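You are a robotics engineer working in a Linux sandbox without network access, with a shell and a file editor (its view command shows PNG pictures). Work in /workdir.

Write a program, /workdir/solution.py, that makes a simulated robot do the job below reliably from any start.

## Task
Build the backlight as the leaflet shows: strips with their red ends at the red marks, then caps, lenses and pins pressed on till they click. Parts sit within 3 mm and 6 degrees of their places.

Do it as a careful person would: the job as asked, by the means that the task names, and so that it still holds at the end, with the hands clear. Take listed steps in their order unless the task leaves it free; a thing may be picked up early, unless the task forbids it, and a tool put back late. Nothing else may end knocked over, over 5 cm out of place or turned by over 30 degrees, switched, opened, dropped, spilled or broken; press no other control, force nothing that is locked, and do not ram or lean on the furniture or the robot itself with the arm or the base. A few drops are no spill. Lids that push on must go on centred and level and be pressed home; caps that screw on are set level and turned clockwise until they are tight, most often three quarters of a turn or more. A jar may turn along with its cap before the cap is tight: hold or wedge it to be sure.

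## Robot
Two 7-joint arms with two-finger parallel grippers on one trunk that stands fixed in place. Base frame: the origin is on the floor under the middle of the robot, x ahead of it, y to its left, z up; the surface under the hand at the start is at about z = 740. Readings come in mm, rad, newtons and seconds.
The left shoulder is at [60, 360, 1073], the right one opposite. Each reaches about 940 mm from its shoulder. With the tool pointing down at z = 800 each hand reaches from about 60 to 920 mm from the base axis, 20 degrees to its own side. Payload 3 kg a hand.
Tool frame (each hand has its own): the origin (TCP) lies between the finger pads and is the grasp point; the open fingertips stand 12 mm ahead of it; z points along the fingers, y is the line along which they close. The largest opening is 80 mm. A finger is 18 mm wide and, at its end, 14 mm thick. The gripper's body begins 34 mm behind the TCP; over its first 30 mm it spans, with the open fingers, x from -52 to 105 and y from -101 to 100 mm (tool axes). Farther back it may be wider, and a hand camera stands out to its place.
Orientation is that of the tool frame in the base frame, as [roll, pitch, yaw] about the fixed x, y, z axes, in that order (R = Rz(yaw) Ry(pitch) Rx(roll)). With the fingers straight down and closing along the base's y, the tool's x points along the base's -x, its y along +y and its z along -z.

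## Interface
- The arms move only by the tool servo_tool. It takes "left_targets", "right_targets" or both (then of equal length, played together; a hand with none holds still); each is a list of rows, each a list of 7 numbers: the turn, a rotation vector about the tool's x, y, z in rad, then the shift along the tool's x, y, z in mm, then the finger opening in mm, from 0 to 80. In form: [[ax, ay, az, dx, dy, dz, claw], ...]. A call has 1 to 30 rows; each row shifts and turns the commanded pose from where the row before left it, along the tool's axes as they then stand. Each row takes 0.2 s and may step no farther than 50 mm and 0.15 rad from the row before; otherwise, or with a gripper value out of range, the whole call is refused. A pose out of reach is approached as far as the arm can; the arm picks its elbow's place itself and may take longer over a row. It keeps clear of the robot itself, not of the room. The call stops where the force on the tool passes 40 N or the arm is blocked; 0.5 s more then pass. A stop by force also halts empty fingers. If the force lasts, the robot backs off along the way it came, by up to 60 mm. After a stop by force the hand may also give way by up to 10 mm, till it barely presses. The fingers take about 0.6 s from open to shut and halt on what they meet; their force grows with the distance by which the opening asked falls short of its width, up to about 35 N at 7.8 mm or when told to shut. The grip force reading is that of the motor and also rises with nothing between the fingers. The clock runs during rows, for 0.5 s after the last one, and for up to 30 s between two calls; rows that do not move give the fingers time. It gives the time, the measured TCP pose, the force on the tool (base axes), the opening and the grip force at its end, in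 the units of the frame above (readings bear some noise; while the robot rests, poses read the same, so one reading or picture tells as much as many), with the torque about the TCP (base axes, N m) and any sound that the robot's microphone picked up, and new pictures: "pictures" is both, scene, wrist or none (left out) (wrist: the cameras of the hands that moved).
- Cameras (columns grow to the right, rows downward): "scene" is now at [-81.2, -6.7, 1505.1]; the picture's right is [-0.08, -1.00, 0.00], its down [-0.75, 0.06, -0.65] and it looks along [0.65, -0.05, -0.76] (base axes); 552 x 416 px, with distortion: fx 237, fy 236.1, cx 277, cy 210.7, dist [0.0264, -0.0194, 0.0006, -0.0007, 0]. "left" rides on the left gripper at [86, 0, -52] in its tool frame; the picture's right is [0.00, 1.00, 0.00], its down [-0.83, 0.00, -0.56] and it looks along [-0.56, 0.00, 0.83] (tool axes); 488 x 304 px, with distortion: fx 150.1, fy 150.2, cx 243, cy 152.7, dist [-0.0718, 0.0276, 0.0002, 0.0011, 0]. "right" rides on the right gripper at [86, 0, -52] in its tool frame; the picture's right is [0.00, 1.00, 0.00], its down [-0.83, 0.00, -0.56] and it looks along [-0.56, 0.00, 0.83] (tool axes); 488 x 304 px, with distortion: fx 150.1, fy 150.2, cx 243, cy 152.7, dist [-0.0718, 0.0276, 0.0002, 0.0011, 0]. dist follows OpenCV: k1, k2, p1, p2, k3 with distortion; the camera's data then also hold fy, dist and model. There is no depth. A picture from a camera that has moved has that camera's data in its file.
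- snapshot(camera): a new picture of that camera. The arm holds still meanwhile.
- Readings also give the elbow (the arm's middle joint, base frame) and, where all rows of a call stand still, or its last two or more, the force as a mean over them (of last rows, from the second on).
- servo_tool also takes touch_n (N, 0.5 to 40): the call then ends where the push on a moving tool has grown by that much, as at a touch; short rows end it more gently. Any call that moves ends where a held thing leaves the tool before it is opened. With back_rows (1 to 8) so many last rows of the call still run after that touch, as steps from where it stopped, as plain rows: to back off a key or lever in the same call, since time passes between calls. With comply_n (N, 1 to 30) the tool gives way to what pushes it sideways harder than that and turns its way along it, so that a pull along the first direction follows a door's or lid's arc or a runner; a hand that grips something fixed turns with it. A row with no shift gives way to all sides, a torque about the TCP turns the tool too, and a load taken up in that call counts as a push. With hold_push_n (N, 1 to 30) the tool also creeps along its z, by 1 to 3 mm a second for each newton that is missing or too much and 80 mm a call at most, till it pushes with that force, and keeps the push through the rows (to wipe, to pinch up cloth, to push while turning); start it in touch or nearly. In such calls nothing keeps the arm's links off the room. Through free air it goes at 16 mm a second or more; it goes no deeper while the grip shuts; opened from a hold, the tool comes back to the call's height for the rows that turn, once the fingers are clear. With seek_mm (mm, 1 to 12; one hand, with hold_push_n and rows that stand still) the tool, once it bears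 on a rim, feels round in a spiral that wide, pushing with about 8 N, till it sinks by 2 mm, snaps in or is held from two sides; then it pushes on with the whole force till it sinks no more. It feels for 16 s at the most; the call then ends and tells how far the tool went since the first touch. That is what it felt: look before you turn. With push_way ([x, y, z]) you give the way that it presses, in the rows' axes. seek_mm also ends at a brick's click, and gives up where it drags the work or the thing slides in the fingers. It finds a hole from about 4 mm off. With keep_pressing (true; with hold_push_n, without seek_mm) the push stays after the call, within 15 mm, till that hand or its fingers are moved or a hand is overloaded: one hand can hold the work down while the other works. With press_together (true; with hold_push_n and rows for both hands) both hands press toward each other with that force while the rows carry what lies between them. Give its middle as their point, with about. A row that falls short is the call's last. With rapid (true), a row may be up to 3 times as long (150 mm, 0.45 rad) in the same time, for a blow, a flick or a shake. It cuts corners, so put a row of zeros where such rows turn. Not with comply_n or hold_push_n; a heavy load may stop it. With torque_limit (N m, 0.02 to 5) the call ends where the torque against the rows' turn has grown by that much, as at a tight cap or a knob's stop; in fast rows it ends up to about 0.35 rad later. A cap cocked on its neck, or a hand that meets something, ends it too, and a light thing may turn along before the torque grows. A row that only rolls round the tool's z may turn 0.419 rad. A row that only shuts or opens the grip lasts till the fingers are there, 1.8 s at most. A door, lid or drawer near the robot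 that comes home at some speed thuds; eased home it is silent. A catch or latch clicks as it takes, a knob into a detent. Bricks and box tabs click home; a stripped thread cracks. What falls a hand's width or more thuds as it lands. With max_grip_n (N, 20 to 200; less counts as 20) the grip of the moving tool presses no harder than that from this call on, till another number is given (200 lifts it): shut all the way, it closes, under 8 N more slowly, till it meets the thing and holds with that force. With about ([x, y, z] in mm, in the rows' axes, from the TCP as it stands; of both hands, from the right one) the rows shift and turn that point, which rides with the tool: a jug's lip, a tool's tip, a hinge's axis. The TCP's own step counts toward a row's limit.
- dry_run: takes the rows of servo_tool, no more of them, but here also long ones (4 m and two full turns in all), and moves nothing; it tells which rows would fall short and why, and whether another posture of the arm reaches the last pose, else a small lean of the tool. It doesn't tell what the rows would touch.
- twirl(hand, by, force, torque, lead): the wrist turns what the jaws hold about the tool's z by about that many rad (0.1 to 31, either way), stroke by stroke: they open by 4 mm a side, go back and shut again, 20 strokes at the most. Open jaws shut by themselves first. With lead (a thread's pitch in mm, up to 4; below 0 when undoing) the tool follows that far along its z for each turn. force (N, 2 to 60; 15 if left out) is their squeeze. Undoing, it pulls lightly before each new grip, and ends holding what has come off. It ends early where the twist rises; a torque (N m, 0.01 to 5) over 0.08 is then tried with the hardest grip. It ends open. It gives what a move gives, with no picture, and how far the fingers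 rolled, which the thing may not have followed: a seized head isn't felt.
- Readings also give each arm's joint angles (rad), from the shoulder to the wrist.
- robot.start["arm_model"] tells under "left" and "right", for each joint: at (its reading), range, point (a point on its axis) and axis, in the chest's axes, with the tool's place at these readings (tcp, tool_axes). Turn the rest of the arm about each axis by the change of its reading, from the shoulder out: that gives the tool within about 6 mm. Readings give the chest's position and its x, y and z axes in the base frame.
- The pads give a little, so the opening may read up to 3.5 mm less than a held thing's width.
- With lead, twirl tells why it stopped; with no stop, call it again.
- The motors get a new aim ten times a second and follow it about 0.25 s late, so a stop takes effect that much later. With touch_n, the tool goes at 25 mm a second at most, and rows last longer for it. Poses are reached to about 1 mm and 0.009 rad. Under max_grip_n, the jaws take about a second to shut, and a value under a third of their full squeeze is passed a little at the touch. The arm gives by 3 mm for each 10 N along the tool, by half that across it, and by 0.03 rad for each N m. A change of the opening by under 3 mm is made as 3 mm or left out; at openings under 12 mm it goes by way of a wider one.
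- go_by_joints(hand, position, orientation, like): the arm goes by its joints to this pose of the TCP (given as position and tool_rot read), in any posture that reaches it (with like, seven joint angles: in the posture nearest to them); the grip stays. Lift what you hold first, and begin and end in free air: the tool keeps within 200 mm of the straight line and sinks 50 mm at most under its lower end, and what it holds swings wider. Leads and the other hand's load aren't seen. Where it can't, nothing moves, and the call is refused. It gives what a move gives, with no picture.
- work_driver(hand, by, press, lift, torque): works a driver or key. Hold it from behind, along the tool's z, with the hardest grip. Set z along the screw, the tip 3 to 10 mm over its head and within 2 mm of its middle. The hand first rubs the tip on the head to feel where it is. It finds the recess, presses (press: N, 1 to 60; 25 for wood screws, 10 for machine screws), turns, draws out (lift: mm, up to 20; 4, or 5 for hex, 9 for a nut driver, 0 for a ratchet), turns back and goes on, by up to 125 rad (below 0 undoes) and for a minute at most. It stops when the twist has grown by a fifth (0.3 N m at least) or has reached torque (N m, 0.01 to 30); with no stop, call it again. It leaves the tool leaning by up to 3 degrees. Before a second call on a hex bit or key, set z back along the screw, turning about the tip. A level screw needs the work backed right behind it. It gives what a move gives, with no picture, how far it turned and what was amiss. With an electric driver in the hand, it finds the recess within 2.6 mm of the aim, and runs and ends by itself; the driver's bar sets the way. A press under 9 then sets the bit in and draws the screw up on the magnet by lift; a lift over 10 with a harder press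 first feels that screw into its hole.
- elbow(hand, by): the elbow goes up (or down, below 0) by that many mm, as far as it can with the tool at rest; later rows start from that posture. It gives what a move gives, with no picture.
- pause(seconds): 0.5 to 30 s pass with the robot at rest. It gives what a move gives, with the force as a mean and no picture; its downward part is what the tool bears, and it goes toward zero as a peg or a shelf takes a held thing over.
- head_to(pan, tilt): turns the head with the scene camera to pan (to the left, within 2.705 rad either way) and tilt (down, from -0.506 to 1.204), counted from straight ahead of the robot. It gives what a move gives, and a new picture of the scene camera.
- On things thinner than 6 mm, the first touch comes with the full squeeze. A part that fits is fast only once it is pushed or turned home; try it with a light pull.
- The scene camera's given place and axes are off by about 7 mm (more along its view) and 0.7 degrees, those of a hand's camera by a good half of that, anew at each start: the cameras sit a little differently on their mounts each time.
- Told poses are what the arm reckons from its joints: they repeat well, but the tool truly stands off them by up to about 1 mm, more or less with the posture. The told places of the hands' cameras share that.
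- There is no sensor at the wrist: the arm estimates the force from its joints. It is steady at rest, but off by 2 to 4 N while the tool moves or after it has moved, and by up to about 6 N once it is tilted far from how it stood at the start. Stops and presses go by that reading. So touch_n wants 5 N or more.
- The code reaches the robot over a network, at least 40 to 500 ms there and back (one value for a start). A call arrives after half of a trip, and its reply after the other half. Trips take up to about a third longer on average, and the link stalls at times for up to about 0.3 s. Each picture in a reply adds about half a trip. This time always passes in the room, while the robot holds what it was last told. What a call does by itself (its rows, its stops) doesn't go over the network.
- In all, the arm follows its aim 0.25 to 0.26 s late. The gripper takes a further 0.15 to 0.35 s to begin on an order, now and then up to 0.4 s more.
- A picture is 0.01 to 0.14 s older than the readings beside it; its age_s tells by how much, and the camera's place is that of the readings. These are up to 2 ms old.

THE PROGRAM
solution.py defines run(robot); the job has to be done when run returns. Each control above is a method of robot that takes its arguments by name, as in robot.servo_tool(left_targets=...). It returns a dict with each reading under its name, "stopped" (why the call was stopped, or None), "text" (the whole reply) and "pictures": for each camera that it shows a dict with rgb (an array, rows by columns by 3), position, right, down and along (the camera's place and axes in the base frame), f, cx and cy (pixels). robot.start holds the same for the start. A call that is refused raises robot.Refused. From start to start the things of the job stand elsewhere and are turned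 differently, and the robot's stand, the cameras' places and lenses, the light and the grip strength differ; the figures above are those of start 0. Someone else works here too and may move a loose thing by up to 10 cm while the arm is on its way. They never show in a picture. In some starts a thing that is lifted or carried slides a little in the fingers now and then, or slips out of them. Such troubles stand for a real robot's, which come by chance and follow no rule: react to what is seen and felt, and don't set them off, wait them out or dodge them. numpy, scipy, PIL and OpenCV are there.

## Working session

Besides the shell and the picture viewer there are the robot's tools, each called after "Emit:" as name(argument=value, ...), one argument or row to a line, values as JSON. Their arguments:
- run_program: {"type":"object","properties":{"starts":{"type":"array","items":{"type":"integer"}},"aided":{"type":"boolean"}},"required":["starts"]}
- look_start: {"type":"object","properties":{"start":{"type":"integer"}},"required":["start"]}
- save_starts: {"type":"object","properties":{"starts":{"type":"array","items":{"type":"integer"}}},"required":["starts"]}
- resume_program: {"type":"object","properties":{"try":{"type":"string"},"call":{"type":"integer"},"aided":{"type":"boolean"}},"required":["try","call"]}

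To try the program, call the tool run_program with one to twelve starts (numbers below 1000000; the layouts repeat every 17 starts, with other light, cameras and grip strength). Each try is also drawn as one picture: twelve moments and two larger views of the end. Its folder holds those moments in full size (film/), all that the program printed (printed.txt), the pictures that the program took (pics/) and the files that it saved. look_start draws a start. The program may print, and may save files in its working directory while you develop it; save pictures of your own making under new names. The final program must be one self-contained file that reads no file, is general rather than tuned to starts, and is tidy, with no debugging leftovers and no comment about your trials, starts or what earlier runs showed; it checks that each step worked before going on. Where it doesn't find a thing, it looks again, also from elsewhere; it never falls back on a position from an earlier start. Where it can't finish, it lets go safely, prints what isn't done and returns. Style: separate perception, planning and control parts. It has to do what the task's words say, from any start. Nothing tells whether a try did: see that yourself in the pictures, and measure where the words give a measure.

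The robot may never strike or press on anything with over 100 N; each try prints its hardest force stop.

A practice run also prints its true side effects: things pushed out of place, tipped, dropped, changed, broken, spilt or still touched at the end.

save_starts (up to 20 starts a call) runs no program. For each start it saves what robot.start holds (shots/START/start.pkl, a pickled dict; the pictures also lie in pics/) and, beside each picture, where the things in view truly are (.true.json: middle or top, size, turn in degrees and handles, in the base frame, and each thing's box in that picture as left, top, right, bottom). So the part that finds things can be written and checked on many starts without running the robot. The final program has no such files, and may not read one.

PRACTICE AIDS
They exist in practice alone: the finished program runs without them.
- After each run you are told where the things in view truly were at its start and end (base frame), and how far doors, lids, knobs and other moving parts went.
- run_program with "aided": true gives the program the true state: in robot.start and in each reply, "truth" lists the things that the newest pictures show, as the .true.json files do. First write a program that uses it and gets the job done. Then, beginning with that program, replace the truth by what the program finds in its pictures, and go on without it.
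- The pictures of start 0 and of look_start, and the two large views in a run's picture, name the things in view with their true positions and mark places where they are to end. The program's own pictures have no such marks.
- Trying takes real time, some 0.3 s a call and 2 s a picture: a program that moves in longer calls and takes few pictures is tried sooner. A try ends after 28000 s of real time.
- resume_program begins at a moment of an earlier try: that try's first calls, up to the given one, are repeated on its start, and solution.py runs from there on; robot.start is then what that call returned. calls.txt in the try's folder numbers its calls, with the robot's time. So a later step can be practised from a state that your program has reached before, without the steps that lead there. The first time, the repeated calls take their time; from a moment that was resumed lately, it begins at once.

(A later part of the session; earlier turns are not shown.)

View /workdir/runs/020_start68/film.png

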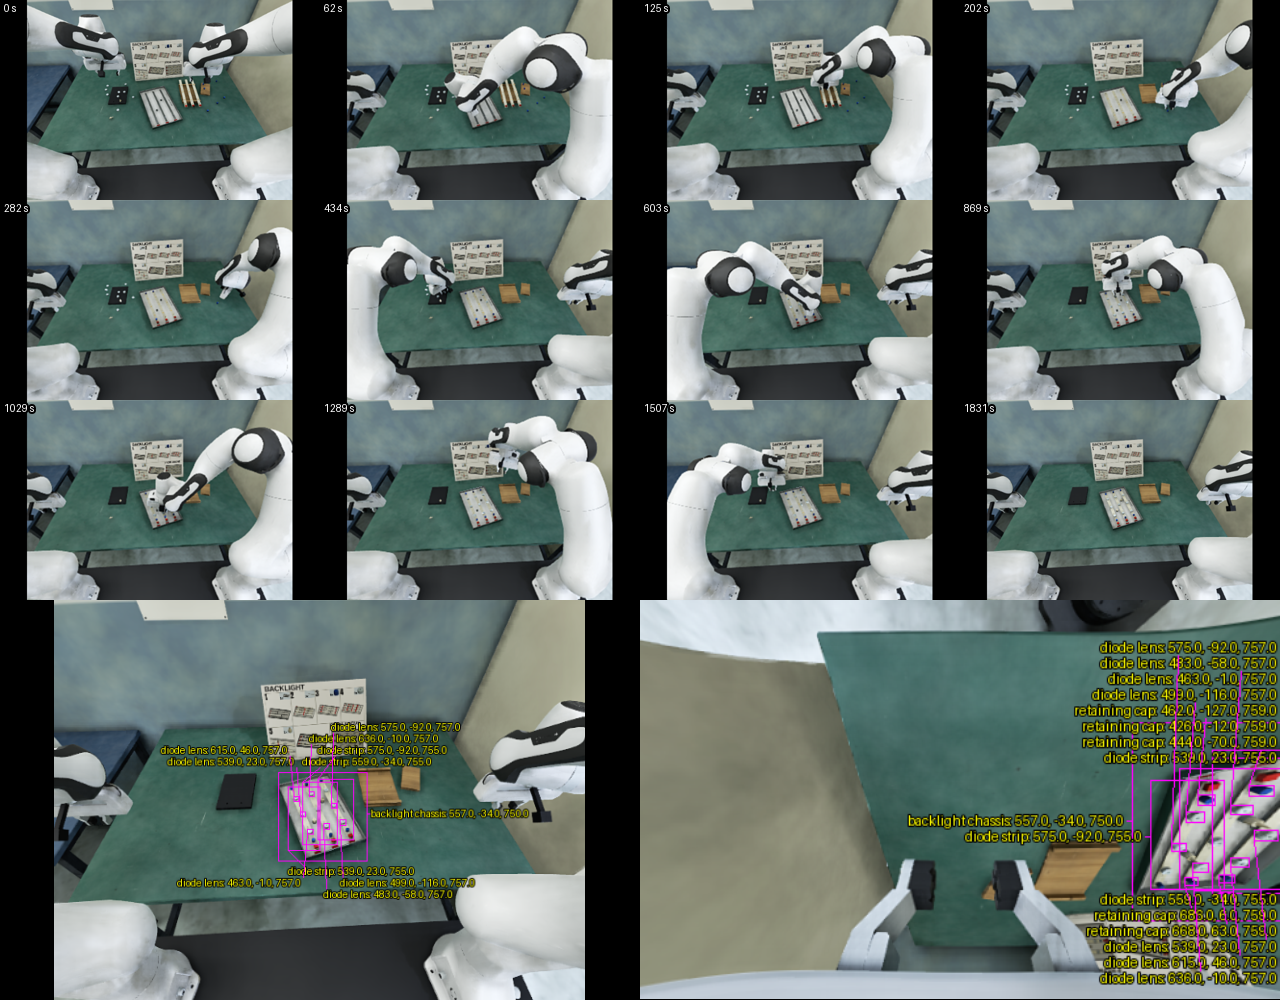

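```bash
cd /workdir; ls; ls runs | tail -30; wc -l src/*.py; cat dev/mk.sh
```

```text
__pycache__
bak
dev
pics
runs
shots
solution.py
src
start0
v
017_start47
017_start48
017_start49
017_start50
018_start52
018_start53
018_start54
018_start55
018_start57
018_start58
018_start59
018_start61
018_start63
018_start64
018_start65
018_start67
019_start54
019_start67
020_start52
020_start53
020_start55
020_start57
020_start58
020_start59
020_start61
020_start63
020_start64
020_start65
020_start66
020_start68
   334 src/a_geometry.py
   285 src/b1_view.py
   253 src/b2_chassis.py
   229 src/b3_parts.py
   282 src/b4_scene.py
    62 src/c1_reach.py
    56 src/c2_relief.py
   378 src/c3_planner.py
   233 src/d_arm.py
   445 src/e_job.py
  2557 total
#!/bin/bash
# mk.sh [experiment files...] : builds solution.py with the harness
cd /workdir; cat src/*.py dev/harness.py "$@" > solution.py; python3 -m py_compile solution.py && echo built
```

```bash
cd /workdir; cat src/d_arm.py
```

```text
# =============================================================================
# Control
# =============================================================================

class Setback(Exception):
    """A step did not work; the job takes stock and tries again."""


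# A picture that can't be made sense of counts as a setback, too.
TROUBLES = (Setback, ValueError, cv2.error)


@dataclass(frozen=True)
class Fitting:
    """How a load is felt into its place, in tries that lie stride apart.

    It has found the way in once force has sunk it to entry above the place,
    or by give below a touch close to that.  push then presses it home.
    """
    entry: float
    force: float
    stride: float
    give: float = np.inf
    push: float = 0.0


ON_STUDS = Fitting(2.0, 9, 0.9)
IN_HOLDER = Fitting(3.3, 5, 1.4)
ON_SEAT = {CAP: Fitting(3.0, 13, 1.2, push=27), LENS: Fitting(2.2, 13, 1.2, push=27),
           PIN: Fitting(4.8, 14, 1.2, give=0.45, push=21)}


@dataclass
class Load:
    """What a hand holds: a strip (part None) or a part, with its frame in the tool's."""
    part: Part
    hold: Frame
    transfer: Transfer

    @property
    def points(self):
        return self.hold(np.vstack(self.part.kind.pieces if self.part else STRIP_PIECES))


class Arm:
    """One arm: turns routes of poses into rows and keeps its latest readings."""

    LONGEST_ROW = 47.0
    WIDEST_TURN = 0.14
    SETTLING_ROWS = 3
    PRESS_STEP, GIVE_SIDEWAYS, OUTWARD_CREEP = 2.0, 0.08, 0.08
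    SEARCH = ((0, 0), (1, 0), (-1, 0), (0, 1), (0, -1), (2, 0), (-2, 0), (1, 1), (-1, -1), (1, -1), (-1, 1))

    def __init__(self, robot, side):
        self.robot, self.side = robot, side
        self.optics, self.reach = Optics(), Reach(robot.start, side)
        self.reading = robot.start
        self.claw = min(self.opening, 80.0)
        self.load = None
        self.clicked = False
        self._start_afresh()

    @property
    def tool(self):
        turn = Rotation.from_euler("xyz", self.reading[f"{self.side}_tool_rot"])
        return Frame(self.reading[f"{self.side}_position"], turn.as_matrix())

    @property
    def opening(self):
        return float(self.reading[f"{self.side}_opening"])

    @property
    def force(self):
        return vec(*self.reading[f"{self.side}_contact_force"])

    @property
    def stands(self):
        """Where the tool is, as against where it was sent."""
        return Pose.near(self.tool, self.pose.yaw)

    @property
    def load_points(self):
        return self.load.points if self.load else np.zeros((0, 3))

    def _start_afresh(self):
        """After a stop, the next rows start from where the tool stands."""
        self.aim = self.tool
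        roll = self.reach.mirror * self.reading[f"{self.side}_joint angles"][6]
        self.pose = Pose.near(self.aim, self.reach.outward(self.aim.origin) + roll)

    def _order(self, control, **arguments):
        try:
            self.reading = control(**arguments)
        except self.robot.Refused as refusal:
            self._start_afresh()
            raise Setback(f"an order to the {self.side} arm was refused: {refusal}") from refusal

    def move(self, *route, claw=None, pace=LONGEST_ROW, rest=0, pictures=None, **options):
        """Follows the route and then rests for some rows; returns why it stopped, or None."""
        self.claw = self.claw if claw is None else float(np.clip(claw, 0, 80))
        steps, here = [], self.pose
        for goal in route:
            if not np.allclose([*goal.position, goal.yaw, goal.lean], [*here.position, here.yaw, here.lean],
                               rtol=0, atol=1e-4):
                steps += here.steps_to(goal, pace, self.WIDEST_TURN)
                here = goal
        steps += [None] * max(rest, not steps)
        for first in range(0, len(steps), 30):
            rows = []
            for pose in steps[first:first + 30]:
                row = Frame() if pose is None else self.aim.inverse() @ pose.frame
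                rows.append([*Rotation.from_matrix(row.axes).as_rotvec().tolist(), *row.origin.tolist(), self.claw])
                if pose is not None:
                    self.aim, self.pose = pose.frame, pose
            if pictures and first + 30 >= len(steps):
                options["pictures"] = pictures
            self._order(self.robot.servo_tool, **{f"{self.side}_targets": rows}, **options)
            stopped = self.reading["stopped"] or ("out of reach" if "out of reach" in self.reading["text"] else None)
            heard = str(self.reading.get("heard"))
            self.clicked = (self.clicked or "snap" in heard or "click" in heard) and "pop" not in heard
            if stopped:
                self._start_afresh()
            if self.load and self.opening < 3:
                self.load = None
                raise Setback(f"the {self.side} hand lost its load")
            if stopped:
                return stopped
        return None

    def travel(self, route, **options):
        """Follows a route through free air and makes sure that the tool has arrived."""
        for _ in range(3):
            if len(route) > 1 and self.reach.swivel(self.tool, self.reading[f"{self.side}_elbow"]) > 25 * DEG:
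                self._order(self.robot.elbow, hand=self.side, by=300)
            stopped = self.move(*route, rest=self.SETTLING_ROWS, **options)
            if stopped and stopped != "out of reach":
                raise Setback(f"the {self.side} arm stopped on its way: {stopped}")
            miss = route[-1].frame.inverse() @ self.tool
            if np.linalg.norm(miss.origin) < 2.5 and Rotation.from_matrix(miss.axes).magnitude() < 0.025:
                return
            if np.linalg.norm(miss.origin) > 25:
                break
            self.move(rest=self.SETTLING_ROWS)
            self._start_afresh()
            route = route[-1:]
        raise Setback(f"the {self.side} arm did not arrive")

    def look(self, route, **options):
        """Follows a route and returns the hand camera's view from its end."""
        self.travel(route, pictures="wrist", **options)
        pictures = self.reading["pictures"]
        if self.side not in pictures:
            pictures = self.robot.snapshot(camera=self.side)["pictures"]
        return View(pictures[self.side], self.optics, self.tool, self.opening, self.load_points)

    def rise(self, height):
        """Goes straight up, out of any touch."""
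        self.move(self.pose.raised(height), pace=20, rest=self.SETTLING_ROWS)
        self._start_afresh()

    def lower(self, goal, beyond=0.0, pace=4.0):
        """Goes down to the goal, or that far beyond it, unless it touches first.

        The way is corrected by what the tool now stands off its aim, and ends
        in a straight descent.  Returns how far above the goal the tool ends.
        """
        stands = self.stands
        aim = Pose(goal.position + self.pose.position - stands.position,
                   goal.yaw + self.pose.yaw - stands.yaw, goal.lean + self.pose.lean - stands.lean)
        above = aim.raised(0.7 * max(0.0, self.pose.position[2] - aim.position[2]))
        stopped = self.move(above, aim.raised(-beyond), pace=pace, rest=1, touch_n=6)
        # The force reading drifts while the tool moves, so an early stop is tried once more.
        if stopped and self.height_over(goal) > 3:
            self.move(self.pose.raised(-self.height_over(goal) - beyond), pace=0.75 * pace, rest=1, touch_n=6)
        return self.height_over(goal)

    def height_over(self, pose):
        return self.tool.origin[2] - pose.position[2]

    def take(self, part, transfer):
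        """From above the pick, goes down and shuts the fingers on a part or a strip."""
        if self.lower(transfer.pick, transfer.spare) > 2:
            raise Setback("the fingers met something on their way down")
        hold = Frame(self.tool.inverse()(transfer.pick.position) * (1, 0, 1)) @ transfer.hold
        self.move(claw=0, rest=2)
        if not (transfer.width - 4.5 if transfer.seating else 3) < self.opening < transfer.width + 1:
            self.release(transfer.opening)
            raise Setback("the fingers did not find what was seen")
        self.load = Load(part, hold, transfer)

    def release(self, opening):
        self.load = None
        self.move(claw=opening, rest=1)
        self.rise(30)

    def press(self, force, floor):
        """From a touch, presses straight down until it clicks, the push has that force or the tool is at floor.

        The arm tends outward as it presses, so it is held back and gives way to what it feels from the side.
        """
        inward = -self.OUTWARD_CREEP * heading(self.reach.outward(self.pose.position))
        for _ in range(14):
            if self.clicked or self.force[2] >= force or self.height_over(floor) < 0:
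                return
            aside = self.GIVE_SIDEWAYS * self.force * (1, 1, 0)
            if self.move(self.pose.moved(self.PRESS_STEP * (inward - UP) + aside)):
                return

    def ease_off(self):
        """Takes back the push."""
        self.move(self.stands, pace=8, rest=1)

    def drag(self, start, end):
        """From above start, sets the fingertips on a part and draws it along."""
        self.lower(start, beyond=4)
        self.move(self.pose.moved(end.position - start.position), pace=4, rest=1, hold_push_n=6)
        self.rise(30)

    def feel_in(self, put, fitting):
        """Sets the load down at put and round about it; returns the pose at which it went in, or None."""
        self.clicked = False
        for x, y in self.SEARCH:
            goal = put.moved(fitting.stride * rotation(0, 0, put.yaw) @ vec(x, y, 0))
            touch = min(self.lower(goal, beyond=1), fitting.entry + 2)
            sunk = goal.raised(max(fitting.entry, touch - fitting.give))
            self.press(fitting.force, sunk)
            if self.clicked or self.height_over(sunk) < 0:
                return goal
            self.ease_off()
            self.rise(6)
        return None
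```

```bash
cd /workdir; cat src/e_job.py
```

```text
# =============================================================================
# The job
# =============================================================================

class Job:
    """Works through the leaflet's steps; after a setback it takes stock and goes on."""

    STAGES = (None, CAP, LENS, PIN)
    PATIENCE = 7
    HOVER = 22.0
    CLOSE_LOOK = 125.0

    def __init__(self, robot):
        self.scene = Scene()
        self.arms = {side: Arm(robot, side) for side in ("left", "right")}
        self.surveys = 0
        self.attempts = []

    def build(self):
        if self.persevere(self.get_ready, lambda: all(arm.optics.calibrated for arm in self.arms.values())):
            all(self.finish_stage(kind) for kind in self.STAGES)

    def persevere(self, step, done, limit=PATIENCE):
        """Repeats a step until done() holds, taking stock after each setback; returns whether it came to hold."""
        setbacks, upset = 0, False
        for _ in range(3 * limit):
            if done() or setbacks > limit:
                break
            try:
                if upset:
                    self.take_stock()
                upset = False
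                step()
            except TROUBLES as setback:
                print(f"Trying again: {setback}.")
                setbacks, upset = setbacks + 1, True
                self.get_clear()
        return done()

    def finish_stage(self, kind):
        for _ in range(3):
            while self.scene.open_seats(kind):
                count = len(self.scene.open_seats(kind))
                if not self.persevere(lambda: self.advance(kind), lambda: len(self.scene.open_seats(kind)) < count):
                    return False
            if self.confirm(kind):
                return True
        return False

    def advance(self, kind):
        """One pick, unless a hand is loaded already, and one put."""
        if not any(arm.load for arm in self.arms.values()):
            if kind:
                self.fetch_part(kind)
            else:
                self.fetch_strip()
        for arm in self.arms.values():
            if arm.load and not arm.load.transfer.seating:
                self.set_down(arm)
            elif arm.load and arm.load.part:
                self.seat_part(arm)
            elif arm.load:
                self.lay_strip(arm)

    # Getting about

    def plan(self, without=None):
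        return Planner(self.scene, self.arms, without)

    def way(self, arm, goal):
        """A route to the goal, with the other arm out of the way."""
        for other in self.arms.values():
            if other is not arm:
                self.park(other)
        return self.route(arm, goal)

    def route(self, arm, goal):
        load = arm.load_points
        if arm.load and not arm.load.part:
            load = np.vstack([load, load + 15 * UP])
        route = goal and self.plan().route(arm.side, goal, load)
        if not route:
            raise Setback(f"the {arm.side} arm finds no way")
        return route

    def park(self, arm):
        parking = self.plan().parking(arm.side)
        if np.linalg.norm(arm.pose.position - parking.position) > 20:
            arm.travel(self.route(arm, parking))

    def look_at(self, arm, point, distance=CLOSE_LOOK, slant=0.0, yaws=Planner.YAWS):
        _, pose = self.plan().look(arm.side, point, distance, slant, yaws)
        return arm.look(self.way(arm, pose))

    def nearest_arm(self, point):
        plan = self.plan()
        return min(self.arms.values(), key=lambda arm: plan.look(arm.side, point, self.CLOSE_LOOK)[0]
                   + apart(point, arm.reach.shoulder) / 100)

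    def get_clear(self):
        """Lifts the hands out of the work."""
        for arm in self.arms.values():
            with contextlib.suppress(Setback):
                if arm.pose.position[2] < self.scene.table + 120:
                    arm.rise(45)
                    arm.move(arm.reach.within(arm.pose, 640), rest=1)

    def wind_up(self):
        """Lets go of what is still held, clears the hands and tells what isn't done."""
        for step in (self.let_go, self.park):
            for arm in self.arms.values():
                try:
                    step(arm)
                except TROUBLES as setback:
                    print(f"While clearing up: {setback}.")
                    self.get_clear()
        undone = [str(seat) for seat in self.scene.seats if not seat.filled]
        print("Not done: " + ", ".join(undone) if undone else "The backlight is built.")

    def let_go(self, arm):
        """Puts a load back where it came from."""
        if arm.load:
            transfer = arm.load.transfer
            arm.travel(self.way(arm, transfer.pick.raised(self.HOVER)))
            arm.lower(transfer.pick, beyond=1)
            arm.release(transfer.opening)

    # Taking stock

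    def overlook(self, arm):
        return [arm.look(self.way(arm, pose), claw=None if arm.load else 30)
                for pose in self.plan().stations(arm.side, self.surveys)]

    def take_stock(self):
        """Surveys the whole table, each time from other places; returns each arm's views."""
        views = {}
        for side, arm in self.arms.items():
            views[side] = self.overlook(arm)
            if not arm.optics.calibrated:
                balance_colours(views[side], self.scene.table)
        self.surveys += 1
        self.scene.survey(views["left"] + views["right"])
        if "chassis" not in self.scene.furniture:
            raise Setback("the chassis is not in sight")
        return views

    def get_ready(self):
        """Finds everything, feels for the table's height and calibrates the hand cameras on the chassis."""
        views = self.take_stock()
        self.feel_table(self.arms["right"])
        for side in ("right", "left"):
            arm = self.arms[side]
            views[side] += [arm.look(self.way(arm, pose), claw=50) for pose in self.plan().calibration_looks(side)]
            chassis = calibrate(views[side], Frame.level((*self.scene.chassis.origin[:2], self.scene.table),
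                                                         self.scene.chassis.yaw))
            if chassis is None:
                raise Setback(f"the {side} camera's views of the chassis don't agree")
        self.scene.survey(views["left"] + views["right"])

    def feel_table(self, arm):
        touch = self.plan().probe(arm.side)
        arm.travel(self.way(arm, touch and touch.raised(25)), claw=13)
        height = arm.lower(touch, beyond=15, pace=2)
        arm.rise(30)
        if abs(height) > 14:
            raise Setback("the table is not where it was expected")
        self.scene.table += height

    def track_chassis(self, view):
        """The chassis' frame, from a view that shows much of it."""
        chassis = self.scene.track_chassis(view, 18)
        if chassis is None:
            raise Setback("the chassis is not where it was")
        return chassis

    def hover(self, arm, pose):
        """Goes to a pose over the chassis; returns the view from there and the chassis' frame as this arm sees it."""
        view = arm.look(self.way(arm, pose))
        chassis = self.scene.track_chassis(view)
        if chassis is None:
            chassis = self.track_chassis(self.look_at(arm, self.scene.chassis.origin, 200))
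            view = arm.look(self.way(arm, pose))
        return view, chassis

    def confirm(self, kind):
        """Looks over the seats of one kind; those that two views show to be empty count as open again."""
        seats = [seat for seat in self.scene.seats if seat.kind is kind]
        unseen, suspects = list(seats), []

        def look():
            again = unseen[0] in suspects
            point = self.scene.chassis(unseen[0].point * (1 if again else (0.8, 0.5, 1)))
            view = self.look_at(self.nearest_arm(point), point, 160 if again else 200)
            self.track_chassis(view)
            for seat in [seat for seat in unseen if apart(self.scene.chassis(seat.point), view.camera.origin) < 170]:
                filled = self.scene.shows_filled(view, seat)
                if filled or filled is not None and seat in suspects:
                    seat.filled = bool(filled)
                    unseen.remove(seat)
                elif filled is not None:
                    suspects.append(seat)

        self.persevere(look, lambda: not unseen, 3)
        return all(seat.filled for seat in seats)

    def tried(self, point):
        return sum(apart(point, other) < 15 for other in self.attempts)

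    # Strips

    def choose_strip(self):
        """The strip to take next, with the way to take it; what lies on top or over the chassis goes first."""
        def rank(strip):
            in_the_way = self.scene.over_chassis(strip(np.vstack(STRIP_PIECES))).any()
            return (self.tried(strip.origin) + 3 * self.scene.buried(strip) - 2 * in_the_way,
                    apart(strip.origin, self.scene.chassis.origin))

        for strip in sorted(self.scene.strips, key=rank):
            transfer = self.plan(strip).strip_transfer(strip)
            if transfer:
                return strip, transfer
        raise Setback("no strip that can be taken is in sight")

    def fetch_strip(self):
        strip, transfer = self.choose_strip()
        self.attempts.append(strip.origin)
        arm = self.arms[transfer.side]
        view = arm.look(self.way(arm, transfer.pick.raised(30)), claw=transfer.opening)
        seen = fit_strip([view], strip, (3, 3, 1, 0.02, 0.01, 0.02))
        if seen is None:
            raise Setback("a strip is not where it was")
        transfer.pick = self.plan().laying(arm.side, transfer.hold, seen)
        arm.take(None, transfer)
        self.scene.forget(strip)

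    def aim_strip(self, arm, view, place):
        """The pose that brings the strip in the hand, as a view shows it, to a place."""
        hold = strip_in_hand(view, arm.load.hold)
        if hold is None:
            self.let_go(arm)
            raise Setback("the strip has shifted in the hand")
        arm.load.hold = hold
        return self.plan().laying(arm.side, hold, place)

    def lay_strip(self, arm):
        width = arm.load.transfer.width
        _, choice = self.plan().rib(arm.side, arm.load.hold, width)
        if choice is None:
            self.let_go(arm)
            raise Setback("no rib can be reached with the strip")
        seat, put = choice
        view, chassis = self.hover(arm, put.raised(50))
        view = arm.look([self.aim_strip(arm, view, chassis @ Frame(seat.point)).raised(20)])
        chassis = self.scene.track_chassis(view) or chassis
        put = self.aim_strip(arm, view, chassis @ Frame(seat.point))
        if arm.feel_in(put, ON_STUDS) is None:
            raise Setback("the strip did not go over its studs")
        arm.ease_off()
        arm.release(width + 6)
        view = self.look_at(arm, self.scene.chassis(seat.point), 170)
        seat.filled = True
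        self.track_chassis(view)
        if not self.scene.shows_filled(view, seat):
            seat.filled = False
            raise Setback("the strip does not lie flat on its rib")

    # Caps, lenses and pins

    def choose_part(self, kind):
        """The most promising part; from afar a lens and a pin may be taken for each other."""
        def doubt(part):
            return (self.tried(part.centre) + 1.5 * (part.kind is not kind) + 0.5 * (not part.upright)
                    + self.scene.over_chassis(part.centre) + 2 * (part.quality < 0.7))

        parts = [part for part in self.scene.parts if part.kind is kind
                 or CAP not in (kind, part.kind) and not self.tried(part.centre)]
        if not parts:
            raise Setback(f"no loose {kind.name} is in sight")
        return min(parts, key=lambda part: (doubt(part), apart(part.centre, self.scene.chassis.origin)))

    def examine(self, views, part):
        """Replaces a part in the scene by what these close views show."""
        self.scene.forget(part)
        ground = self.scene.ground()
        views = [view for view in views if view.overlooks(part, ground)] or views
        sightings = self.scene.identify(views, part, 6)
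        best = max(sighting.part.quality for sighting in sightings)
        sightings = [sighting for sighting in sightings if sighting.part.quality > max(0.35, best / 2)]
        if not sightings or len(sightings) < len(views) and best < 0.8 and not self.scene.over_chassis(part.centre):
            raise Setback(f"a {part.kind.name} is not where it was")
        part = self.scene.settle(sightings, ground)
        self.scene.parts.append(part)
        return part

    def inspect(self, arm, part):
        """Looks closely at a part and its neighbours; returns the part, or None if it is gone, and the views."""
        views = [self.look_at(arm, part.centre)]
        if self.scene.over_chassis(part.centre, 25):
            self.scene.track_chassis(views[0])
        self.scene.review(views[0], part.centre, 50)
        near = [other for other in self.scene.parts
                if (other.kind is CAP) == (part.kind is CAP) and apart(other.centre, part.centre) < 30]
        if not near:
            return None, views
        part = min(near, key=lambda other: apart(other.centre, part.centre))
        if not (part.upright or part.inverted) or self.scene.over_chassis(part.centre):
            yaws = part.yaw + (np.pi / 2 if part.kind is PIN else 0) + vec(0, -20, 20, 180, 160, 200) * DEG
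            plan = self.plan()
            pose = (plan.look(arm.side, part.centre, 110, 30 * DEG, yaws)[1]
                    or plan.look(arm.side, part.centre, 110, 30 * DEG)[1])
            if pose:
                views.append(arm.look(self.way(arm, pose)))
                part = self.examine(views, part)
        return part, views

    def fetch_part(self, kind):
        part = self.choose_part(kind)
        self.attempts.append(part.centre)
        part, views = self.inspect(self.nearest_arm(part.centre), part)
        for _ in range(3):
            if part is None or part.kind is not kind or self.press_home(part):
                return
            transfer = self.plan(part).part_transfer(part)
            if transfer is None:
                self.draw_out(part)
                return
            arm, planned = self.arms[transfer.side], part
            if views[0].optics is not arm.optics:
                views = [self.look_at(arm, part.centre)]
            hover = arm.look(self.way(arm, transfer.pick.raised(self.HOVER)), claw=transfer.opening)
            part = self.examine(views + [hover], part)
            if (part.kind is kind and np.linalg.norm(part.centre - planned.centre) < 2
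                    and part.frame.axis @ planned.frame.axis > np.cos(8 * DEG)):
                break
            views.append(hover)
        else:
            raise Setback(f"the views of a {kind.name} don't agree")
        transfer.pick = transfer.pick.moved(part.centre - planned.centre)
        arm.take(part, transfer)
        self.scene.forget(part)
        if self.scene.over_chassis(part.centre):
            self.lift_out(arm, self.scene.chassis_in(hover))
        self.attempts = [point for point in self.attempts if apart(point, part.centre) > 15]

    def lift_out(self, arm, chassis):
        """Lifts a part out of the chassis, which is light; puts it back if the chassis comes along."""
        part, transfer = arm.load.part, arm.load.transfer
        if part.kind is PIN and not self.scene.ground().clears(part.frame([SPIKE_TIP]), 1, 0):
            arm.move(arm.pose.moved(-4 * heading(part.yaw)), pace=4)
        now = self.scene.chassis_in(arm.look([arm.pose.raised(self.HOVER)]))
        if chassis and not (now and np.linalg.norm(now.origin - chassis.origin) < 5):
            arm.lower(transfer.pick)
            arm.release(transfer.opening)
            raise Setback(f"the chassis came along with a {part.kind.name}")

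    def draw_out(self, part):
        """Moves a part that the fingers can't get round."""
        choice = self.plan(part).drag(part)
        if choice is None:
            raise Setback(f"a {part.kind.name} can't be taken")
        side, start, end = choice
        arm = self.arms[side]
        arm.travel(self.way(arm, start.raised(self.HOVER)), claw=0)
        arm.drag(start, end)
        part.centre = part.centre + 0.7 * (end.position - start.position)

    def press_home(self, part):
        """Presses a part that was left standing on its seat; returns whether it is home now."""
        seat = self.scene.seat_under(part)
        if seat is None:
            return False
        arm = self.nearest_arm(part.centre)
        put = self.plan(part).over_seat(arm.side, seat)
        _, chassis = self.hover(arm, put and put.raised(self.HOVER + 10))
        arm.clicked = False
        seat.filled = self.press_from_above(arm, part.kind, chassis(seat.point))
        if seat.filled:
            self.scene.forget(part)
        return seat.filled

    def seat_part(self, arm):
        part, grip, transfer = arm.load.part, arm.load.hold.origin, arm.load.transfer
        _, choice = self.plan().seat(arm.side, part.kind, grip, transfer.put_lean)
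        if choice is None:
            transfer.seating = False
            raise Setback(f"no seat can be reached with the {part.kind.name}")
        seat, put = choice
        transfer.seating = False
        _, chassis = self.hover(arm, put.raised(self.HOVER))
        put = arm.feel_in(Pose.placing(grip, chassis(seat.point), put.yaw, put.lean), ON_SEAT[part.kind])
        if put is None:
            raise Setback(f"the {part.kind.name} did not go onto its seat")
        arm.press(ON_SEAT[part.kind].push, put.raised(-0.8))
        arm.ease_off()
        centre = arm.tool(grip) - arm.height_over(put) * UP
        arm.release(transfer.width + 8)
        seat.filled = arm.clicked or self.press_from_above(arm, part.kind, centre)
        if not seat.filled:
            raise Setback(f"the {part.kind.name} did not click")

    def press_from_above(self, arm, kind, centre):
        """Presses a part home with the fingertips, which stay apart for a pin's spike; returns whether it is home."""
        home = self.plan().pressing(arm.side, centre + kind.half_height * UP)
        arm.travel([home.raised(self.HOVER)], claw=8.5 if kind is PIN else 0)
        arm.lower(home)
        arm.press(45, home.raised(-3))
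        all_the_way = arm.force[2] > 35 and abs(arm.height_over(home)) < 0.6
        arm.ease_off()
        arm.rise(30)
        return arm.clicked or all_the_way

    def set_down(self, arm):
        """Puts a part down in its new attitude, on a place that a look has shown to be free."""
        part, transfer = arm.load.part, arm.load.transfer
        _, choice = self.plan().place(arm.side, part, arm.load.hold, transfer.put_lean)
        if choice is None:
            self.let_go(arm)
            raise Setback(f"there is no place for the {part.kind.name}")
        place, put = choice
        view = self.look_at(arm, place)
        self.scene.review(view, place, 50)
        in_holder = place[2] > self.scene.table + 1
        seen = find_hole(view, place) if in_holder else place
        if seen is None or not (in_holder or is_table(view.colours(place + ring(15, 0))).mean() > 0.7):
            raise Setback(f"the place for the {part.kind.name} is not free")
        put = put.moved(seen - place)
        arm.travel(self.way(arm, put.raised(self.HOVER)))
        if not in_holder:
            arm.lower(put, beyond=0.5)
        elif arm.feel_in(put, IN_HOLDER) is None:
            self.let_go(arm)
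            raise Setback("the pin did not go into the holder")
        part = Part.at(part.kind, arm.tool @ arm.load.hold)
        arm.release(transfer.width + 12)
        self.scene.parts.append(replace(part, centre=seen + part.clearance * UP))


def run(robot):
    job = Job(robot)
    try:
        job.build()
    finally:
        job.wind_up()
```

```bash
cd /workdir; cat dev/harness.py dev/xj.py; cat dev/show.sh; cat dev/lib.py
```

```text
# ---- development harness (not part of the final program) ----
import pickle as _pickle, traceback as _tb, time as _time, os as _os
np.set_printoptions(precision=2, suppress=True, linewidth=170)
import sys as _sys, types as _types
def _expose():
    m=_types.ModuleType('solmod'); _sys.modules['solmod']=m
    for k,v in list(globals().items()):
        if isinstance(v,type) and v.__module__ in (__name__,'solmod') or isinstance(v,_types.FunctionType) and v.__module__==__name__:
            v.__module__='solmod'; setattr(m,k,v)
class Recorder:
    def __init__(s, robot, verbose=True):
        s._r=robot; s.start={'arm_model':_pickle.load(open('/workdir/shots/0/start.pkl','rb'))['arm_model'],**robot.start}; s.Refused=robot.Refused; s.log=[]; s.n=0; s.verbose=verbose; s.truth=robot.start.get('truth'); s.t0=_time.time(); s.last=robot.start
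        s._keep('start',{},robot.start)
    def _keep(s,name,k,r):
        q={a:b for a,b in r.items() if a!='pictures'}
        q['pictures']={c:{**p,'rgb':cv2.imencode('.png',np.asarray(p['rgb']))[1].tobytes()} for c,p in (r.get('pictures') or {}).items()}
        s.log.append((name,k,q))
    def __getattr__(s,name):
        f=getattr(s._r,name)
        def call(**k):
            r=f(**k); s.n+=1; s._keep(name,k,r)
            if r.get('truth'): s.truth=r['truth']
            if 'clock' in r: s.last=r
            extra=[l for l in r['text'].split('\n') if l and not l.startswith(('left_','right_','chest','head','clock','picture','stops so far','left joints allow','right joints allow'))]
            if s.verbose or [l for l in extra if 'changed by as much' not in l and l!='heard: snap']:
                hs=[h for h in ('left','right') if h+'_targets' in k or k.get('hand')==h]
                o={a:b for a,b in k.items() if not a.endswith('_targets')}
                (s.__dict__.get('say') or print)(f'      >',name if name!='servo_tool' else '',*[f"{h[0].upper()}{len(k.get(h+'_targets',[]))} {r[h+'_position']} F{r[h+'_contact_force']} op{r[h+'_opening']}/{r[h+'_grasp_force']}" for h in hs if h+'_position' in r],o or '',' | '.join(extra).replace('the force on the tool changed by as much as was asked; the commanded pose now lies on the row\'s line, as far along as the tool got','TOUCH'))
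            return r
        return call
    def save(s):
        _pickle.dump(s.log,open('log.pkl','wb'))
        print('wall',round(_time.time()-s.t0),'calls',s.n)
def run(robot):
    _expose(); rec=Recorder(robot)
    try: experiment(rec)
    except Exception: print(_tb.format_exc())
    finally: rec.save()
_DETAIL=[]; _STATES={}; CAP_CLOCK=2400
_LAY={0:(563,-34),1:(501,-53),2:(694,-14),3:(607,89),4:(641,-55),5:(614,-8),6:(570,-6),7:(532,-157),8:(620,20),9:(608,-80),10:(654,39),11:(636,-151),12:(583,1),13:(619,-9),14:(694,-2),15:(612,7),16:(713,-3)}
class _Stop(BaseException): pass
def _f(p): return f'({p.position[0]:.0f},{p.position[1]:.0f},{p.position[2]:.1f} y{p.yaw/DEG:.0f} l{p.lean/DEG:.0f})'
def _p(p): return 'gone' if p is None else f'{p.kind.name}{p.centre.round(1)} t{p.tilt/DEG:.0f} y{wrap(p.yaw)/DEG:.0f} q{p.quality:.2f}'
def _wrap(cls,name,after=None,before=None):
    f=getattr(cls,name)
    def g(self,*a,**k):
        if before: before(self,*a,**k)
        r=f(self,*a,**k)
        if after: after(self,r,*a,**k)
        return r
    setattr(cls,name,g)
def _layout(rec):
    c=[t for t in rec.start.get('truth') or [] if 'chassis' in t['name']]
    return min(_LAY,key=lambda s:apart(_LAY[s],c[0]['centre'])) if c else None
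class _P(_pickle.Pickler):
    def persistent_id(s,o): return 'robot' if isinstance(o,Recorder) else o.name if isinstance(o,Kind) else None
def _dump(job):
    import io
    b=io.BytesIO(); keep=[a.reading for a in job.arms.values()]
    for a in job.arms.values(): a.reading={k:v for k,v in a.reading.items() if k not in('pictures','truth')}
    _P(b).dump(job)
    for a,r in zip(job.arms.values(),keep): a.reading=r
    return b.getvalue()
def _load(data,rec):
    import io
    class U(_pickle.Unpickler):
        def persistent_load(s,i): return rec if i=='robot' else {'cap':CAP,'lens':LENS,'pin':PIN}[i]
    return U(io.BytesIO(data)).load()
def instrument(rec,job):
    import builtins
    def log(*a):
        _DETAIL.append(f'[{rec.n}|{rec.last.get("clock")}] '+' '.join(map(str,a)))
    rec.say=log
    globals()['TROUBLES']=(Setback,)
    def loud(*a): builtins.print(f'[{rec.n}|{rec.last.get("clock"):.0f}]',*[str(x).replace('Trying again: ','')[:110] if 'Traceback' not in str(x) else x for x in a]); log('!!',*a)
    globals()['print']=loud
    def near(p):
        T=[t for t in rec.truth or [] if t['name'].split()[-1] in ('cap','lens','pin')]
        if not T or p is None: return ''
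        t=min(T,key=lambda t:np.linalg.norm(t['centre']-p.centre)); return f"T {t['name'].split()[-1]} d{(t['centre']-p.centre).round(1)} t{t['tilt']} y{t['yaw']}"
    def surveyed(s,r,views):
        log('SURVEY',round(s.table,1),{n[:3]:(*f.origin[:2].round().astype(int).tolist(),round(f.yaw/DEG)) for n,f in s.furniture.items()},'strips',len(s.strips),{k.name:len(s.loose(k)) for k in (CAP,LENS,PIN)},*[_p(p) for p in s.parts if s.over_chassis(p.centre) or p.quality<0.7])
    def check(s,*a,**k):
        if rec.last.get('clock',0)>rec.cap: raise _Stop()
    rec.cap=rec.last.get('clock',0)+CAP_CLOCK
    _wrap(Job,'advance',before=lambda s,k: (_STATES.__setitem__(rec.n,_dump(s)),log('ADVANCE',k and k.name),check(s)))
    _wrap(Job,'take_stock',before=check)
    _wrap(Scene,'survey',surveyed)
    _wrap(Scene,'track_chassis',lambda s,r,*v: log('  chassis',r and (r.origin.round(1),round(r.yaw/DEG,2))))
    _wrap(Scene,'shows_filled',lambda s,r,v,seat: r or log('  filled?',seat,r))
    _wrap(Job,'inspect',lambda s,r,arm,part: log('INSPECT',arm.side,_p(r[0]),near(r[0] or part)))
    _wrap(Job,'examine',lambda s,r,views,part: log('  examine',len(views),_p(r),'q',rec.q,near(r)))
    _wrap(Scene,'identify',lambda s,r,*a: setattr(rec,'q',[round(float(x.part.quality),2) for x in r]))
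    sih=strip_in_hand
    def sih2(view,hold):
        r=sih(view,hold); log('  in hand',r and ((hold.inverse()@r).origin.round(1),(Rotation.from_matrix((hold.inverse()@r).axes).as_rotvec()/DEG).round(1))); return r
    globals()['strip_in_hand']=sih2
    def lowered(s,r,goal,beyond=0,**k):
        log('  lower',s.side,_f(goal),'over',round(r,1),'xy',(s.tool.origin-goal.position)[:2].round(1),'yaw',round((Pose.near(s.tool,goal.yaw).yaw-goal.yaw)/DEG,2),'F',s.force,'touch' if s.reading['stopped'] else '','CLICK'*s.clicked); s.goal=goal
    _wrap(Arm,'lower',lowered)
    _wrap(Arm,'take',lambda s,r,part,tr: log('  grip',s.opening,(s.load.hold if part else s.load.hold.inverse()).origin.round(1),'seating' if tr.seating else f'put lean {tr.put_lean/DEG:.0f}'))
    st=lambda s: f'F{s.force} over {s.height_over(s.goal):.1f} xy {(s.tool.origin-s.goal.position)[:2].round(1)}'
    mv=Arm.move
    def move(s,*a,**k):
        r=mv(s,*a,**k)
        if getattr(s,'trace',None) is not None: s.trace.append(f"{s.force[2]:.0f}/{np.hypot(*s.force[:2]):.0f}@{s.height_over(s.goal):.1f}"+'!'*s.clicked+'#'*bool(r))
        return r
    Arm.move=move
    def pressed(s,r,f,floor):
        if s.trace: log('  PRESS',f,*s.trace,'xy',(s.tool.origin-s.goal.position)[:2].round(1),'op',s.opening)
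        s.trace=None
    _wrap(Arm,'press',pressed,lambda s,*a: setattr(s,'trace',[]))
    _wrap(Arm,'drag',lambda s,r,a,b: log('  DRAG',_f(a),_f(b)))
    _wrap(Job,'lift_out',lambda s,r,arm,ch: log('  LIFTED OUT',bool(ch)))
    _wrap(Job,'press_home',lambda s,r,p: r and log('PRESSED HOME'))
    _wrap(Job,'press_from_above',before=lambda s,*a: log('  FROM ABOVE'))
    _wrap(Job,'seat_part',lambda s,r,arm: log('SEATED',sum(x.filled for x in s.scene.seats)))
    _wrap(Job,'set_down',lambda s,r,arm: log('SET DOWN'))
    _wrap(Job,'lay_strip',lambda s,r,arm: log('LAID'))
def _resumed(rec):
    """the state saved at the moment that a resumed try begins with"""
    import glob
    if rec.start.get('clock',0)<1: return None
    run,call=open('/workdir/dev/resume.txt').read().split()
    job=_load(_pickle.load(open(glob.glob(f'/workdir/runs/{run}/states.pkl')[0],'rb'))[int(call)],rec); rec.n=int(call)
    for a in job.arms.values(): a.reading=rec.start
    return job
def scenario(rec,job): job.build()
def experiment(rec):
    rec.verbose=False
    job=_resumed(rec) or Job(rec); instrument(rec,job)
    try:
        try: scenario(rec,job)
        finally: job.wind_up()
    except _Stop: print('clock cap')
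    except Exception: _DETAIL.append(_tb.format_exc()); print('Traceback',_tb.format_exc()[-260:])
    open('detail.txt','w').write('\n'.join(_DETAIL)+'\n'); _pickle.dump(_STATES,open('states.pkl','wb'))
#!/bin/bash
# show.sh run from to [all]
awk -F'[][|]' -v a=$2 -v b=$3 '$2>=a && $2<=b' /workdir/runs/$1/detail.txt | sed 's/stops so far: [0-9]*, the hardest at [0-9]* N//; s/array//g; s/  */ /g' | if [ -z "$4" ]; then grep -v '^\[[0-9|.]*\] >'; else cat; fi | cut -c1-${W:-170}
import glob,pickle,json,sys,time
_src=''.join(open(f).read() for f in sorted(glob.glob('/workdir/src/*.py')))
open('/tmp/_all.py','w').write(_src)
sys.path.insert(0,'/tmp')
from _all import *
import _all; sys.modules['solmod']=_all
np.set_printoptions(precision=2, suppress=True, linewidth=170)
def mkview(r,h,optics): return View(r['pictures'][h],optics,Frame(r[h+'_position'],Rotation.from_euler('xyz',r[h+'_tool_rot']).as_matrix()),r[h+'_opening'])
def truth(s):
    things={}
    for c in ('scene','left','right'):
        for t in json.load(open(f'/workdir/shots/{s}/pics/000_{c}.true.json'))['things']: things[(t['name'],tuple(t['centre']))]=t
    return list(things.values())
def draw(view,items,k=3,crop=None):
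    im=cv2.resize(view.rgb.clip(0,255).astype(np.uint8),None,fx=k,fy=k,interpolation=cv2.INTER_CUBIC)
    for j,(frame,of) in enumerate(items):
        o=of(frame.inverse()(view.camera.origin)); P=frame(o.points)
        if not len(P): continue
        vis,found,n,off=view.find_edges(P,o,frame.axes,2); px=view.project(P)
        for p,a,b,d in zip(px,vis,found,off):
            if a: cv2.circle(im,tuple(((p+.5)*k*16).astype(int).tolist()),16,(0,255,0) if b and abs(d)<.7 else (255,0,255),-1,cv2.LINE_AA,4)
    if crop is not None:
        c=view.project(crop[0]); r=crop[1]
        im=cv2.getRectSubPix(im,(int(2*r*k),int(2*r*k)),tuple(((c+.5)*k).tolist()))
    return im
def sheet(ims,cols,path='/workdir/v/a.png'):
    H=max(i.shape[0] for i in ims);W=max(i.shape[1] for i in ims)
    ims=[cv2.copyMakeBorder(i,0,H-i.shape[0],0,W-i.shape[1],0) for i in ims]
    while len(ims)%cols: ims.append(ims[0]*0)
    cv2.imwrite(path,np.vstack([np.hstack(ims[i:i+cols]) for i in range(0,len(ims),cols)])[...,::-1])
def loadlog(run):
    L=pickle.load(open(glob.glob(f'/workdir/runs/{run}*/log.pkl')[0],'rb'))
    for n,k,q in L:
        for p in q['pictures'].values():
            if isinstance(p['rgb'],bytes): p['rgb']=cv2.imdecode(np.frombuffer(p['rgb'],np.uint8),1)
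    return L

def views(L,optics):
    out={}; last=None
    for i,(n,k,q) in enumerate(L):
        if 'clock' in q: last=q
        for h in ('left','right'):
            if h in q['pictures']: out[i,h]=mkview({**last,'pictures':q['pictures']},h,optics[h])
    return out
from scipy.optimize import least_squares
def dims(V,model,par,sig={},reaches=(3,2,1.5,1.5)):
    """model(p,view)->[(frame,outline)] with a point count that is stable under small changes"""
    names=list(par); x=np.array([par[n] for n in names],float); x0=x.copy(); S=np.array([sig.get(n,3.) for n in names])
    for reach in reaches:
        J=[];M=[];G=[]
        for v in V:
            items=model(dict(zip(names,x)),v); alts=[model(dict(zip(names,x+1e-4*e)),v) for e in np.eye(len(x))]
            for j,(f,o) in enumerate(items):
                if not len(o.points) or any(len(a[j][1].points)!=len(o.points) for a in alts): continue
                P=f(o.points); vis,found,n,off=v.find_edges(P,o,f.axes,reach); b=v.project(P)
                J.append(np.array([((v.project(a[j][0](a[j][1].points))-b)*n).sum(1)*1e4 for a in alts]).T[found]); M.append(off[found])
        J=np.vstack(J);M=np.concatenate(M); d=np.zeros(len(x))
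        for sc in (1.5,.8,.4,.4):
            w=1/(1+((M-J@d)/sc)**2)/.25; H=(J.T*w)@J+np.diag(1/S**2); d=np.linalg.solve(H,(J.T*w)@M-(x-x0)/S**2)
        x=x+d
    sd=np.sqrt(np.diag(np.linalg.inv(H)))
    print(' '.join(f'{n}={a:.2f}±{b:.2f}' for n,a,b in zip(names,x,sd)),'n',len(M),'med',np.median(abs(M-J@d)).round(2))
    return dict(zip(names,x))

def recal(run):
    """optics, scene after the calibration of a run of the whole job"""
    import os
    c=f'/tmp/cal_{run}.pkl'
    L=loadlog(run)
    if os.path.exists(c): return (L,*pickle.load(open(c,'rb')))
    import re
    D=open(f'/workdir/runs/{run}/detail.txt').read()
    m=re.findall(r'\[(\d+)\|[\d.]+\] SURVEY table ([\d.]+)',D); n,table=int(m[1][0]),float(m[1][1])
    O={h:Optics() for h in ('left','right')}; V=views(L[:n+1],O); V={k:v for k,v in V.items() if k[0]>0}
    by={h:[v for (i,s),v in V.items() if s==h] for h in O}
    for h in O: balance_colours(by[h][:4],740)
    sc=Scene(); sc.furniture=find_furniture(by['left'][:4]+by['right'][:4],740); sc.table=table
    for h in O: calibrate(by[h],Frame.level((*sc.chassis.origin[:2],table),sc.chassis.yaw))
    sc.survey(by['left']+by['right'])
    pickle.dump((O,sc),open(c,'wb')); return L,O,sc

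def state(run,n):
    """the job as it stood at the last ADVANCE up to call n"""
    import io
    S=pickle.load(open(f'/workdir/runs/{run}/states.pkl','rb')); k=max(x for x in S if x<=n)
    class U(pickle.Unpickler):
        def persistent_load(s,i): return None if i=='robot' else {'cap':CAP,'lens':LENS,'pin':PIN}[i]
    return U(io.BytesIO(S[k])).load()
def rawlog(run): return pickle.load(open(f'/workdir/runs/{run}/log.pkl','rb'))
def viewat(L,i,job):
    q=dict(L[i][2]); last=next(x[2] for x in L[i::-1] if 'clock' in x[2])
    h=next(h for h in ('left','right') if h in q['pictures']); p=dict(q['pictures'][h]); p['rgb']=cv2.imdecode(np.frombuffer(p['rgb'],np.uint8),1) if isinstance(p['rgb'],bytes) else p['rgb']
    return mkview({**last,'pictures':{h:p}},h,job.arms[h].optics)
def crop(view,point,r,k,marks=()):
    im=cv2.resize((view.rgb*view.optics.gain).clip(0,255).astype(np.uint8),None,fx=k,fy=k,interpolation=cv2.INTER_CUBIC)
    for P in marks:
        for p in view.project(np.reshape(P,(-1,3))): cv2.circle(im,tuple(((p+.5)*k*16).astype(int).tolist()),14,(255,0,255),-1,cv2.LINE_AA,4)
    return cv2.getRectSubPix(im,(int(2*r*k),int(2*r*k)),tuple(((view.project(point)+.5)*k).tolist()))

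def path(L,i,side):
    q=L[i-1][2]; f=Frame(q[side+'_position'],Rotation.from_euler('xyz',q[side+'_tool_rot']).as_matrix())
    for r in L[i][1][side+'_targets']:
        f=f@Frame(r[3:6],Rotation.from_rotvec(r[:3]).as_matrix()); p=Pose.near(f,0); print(p.position,round(p.yaw/DEG),round(p.lean/DEG),r[6])
```

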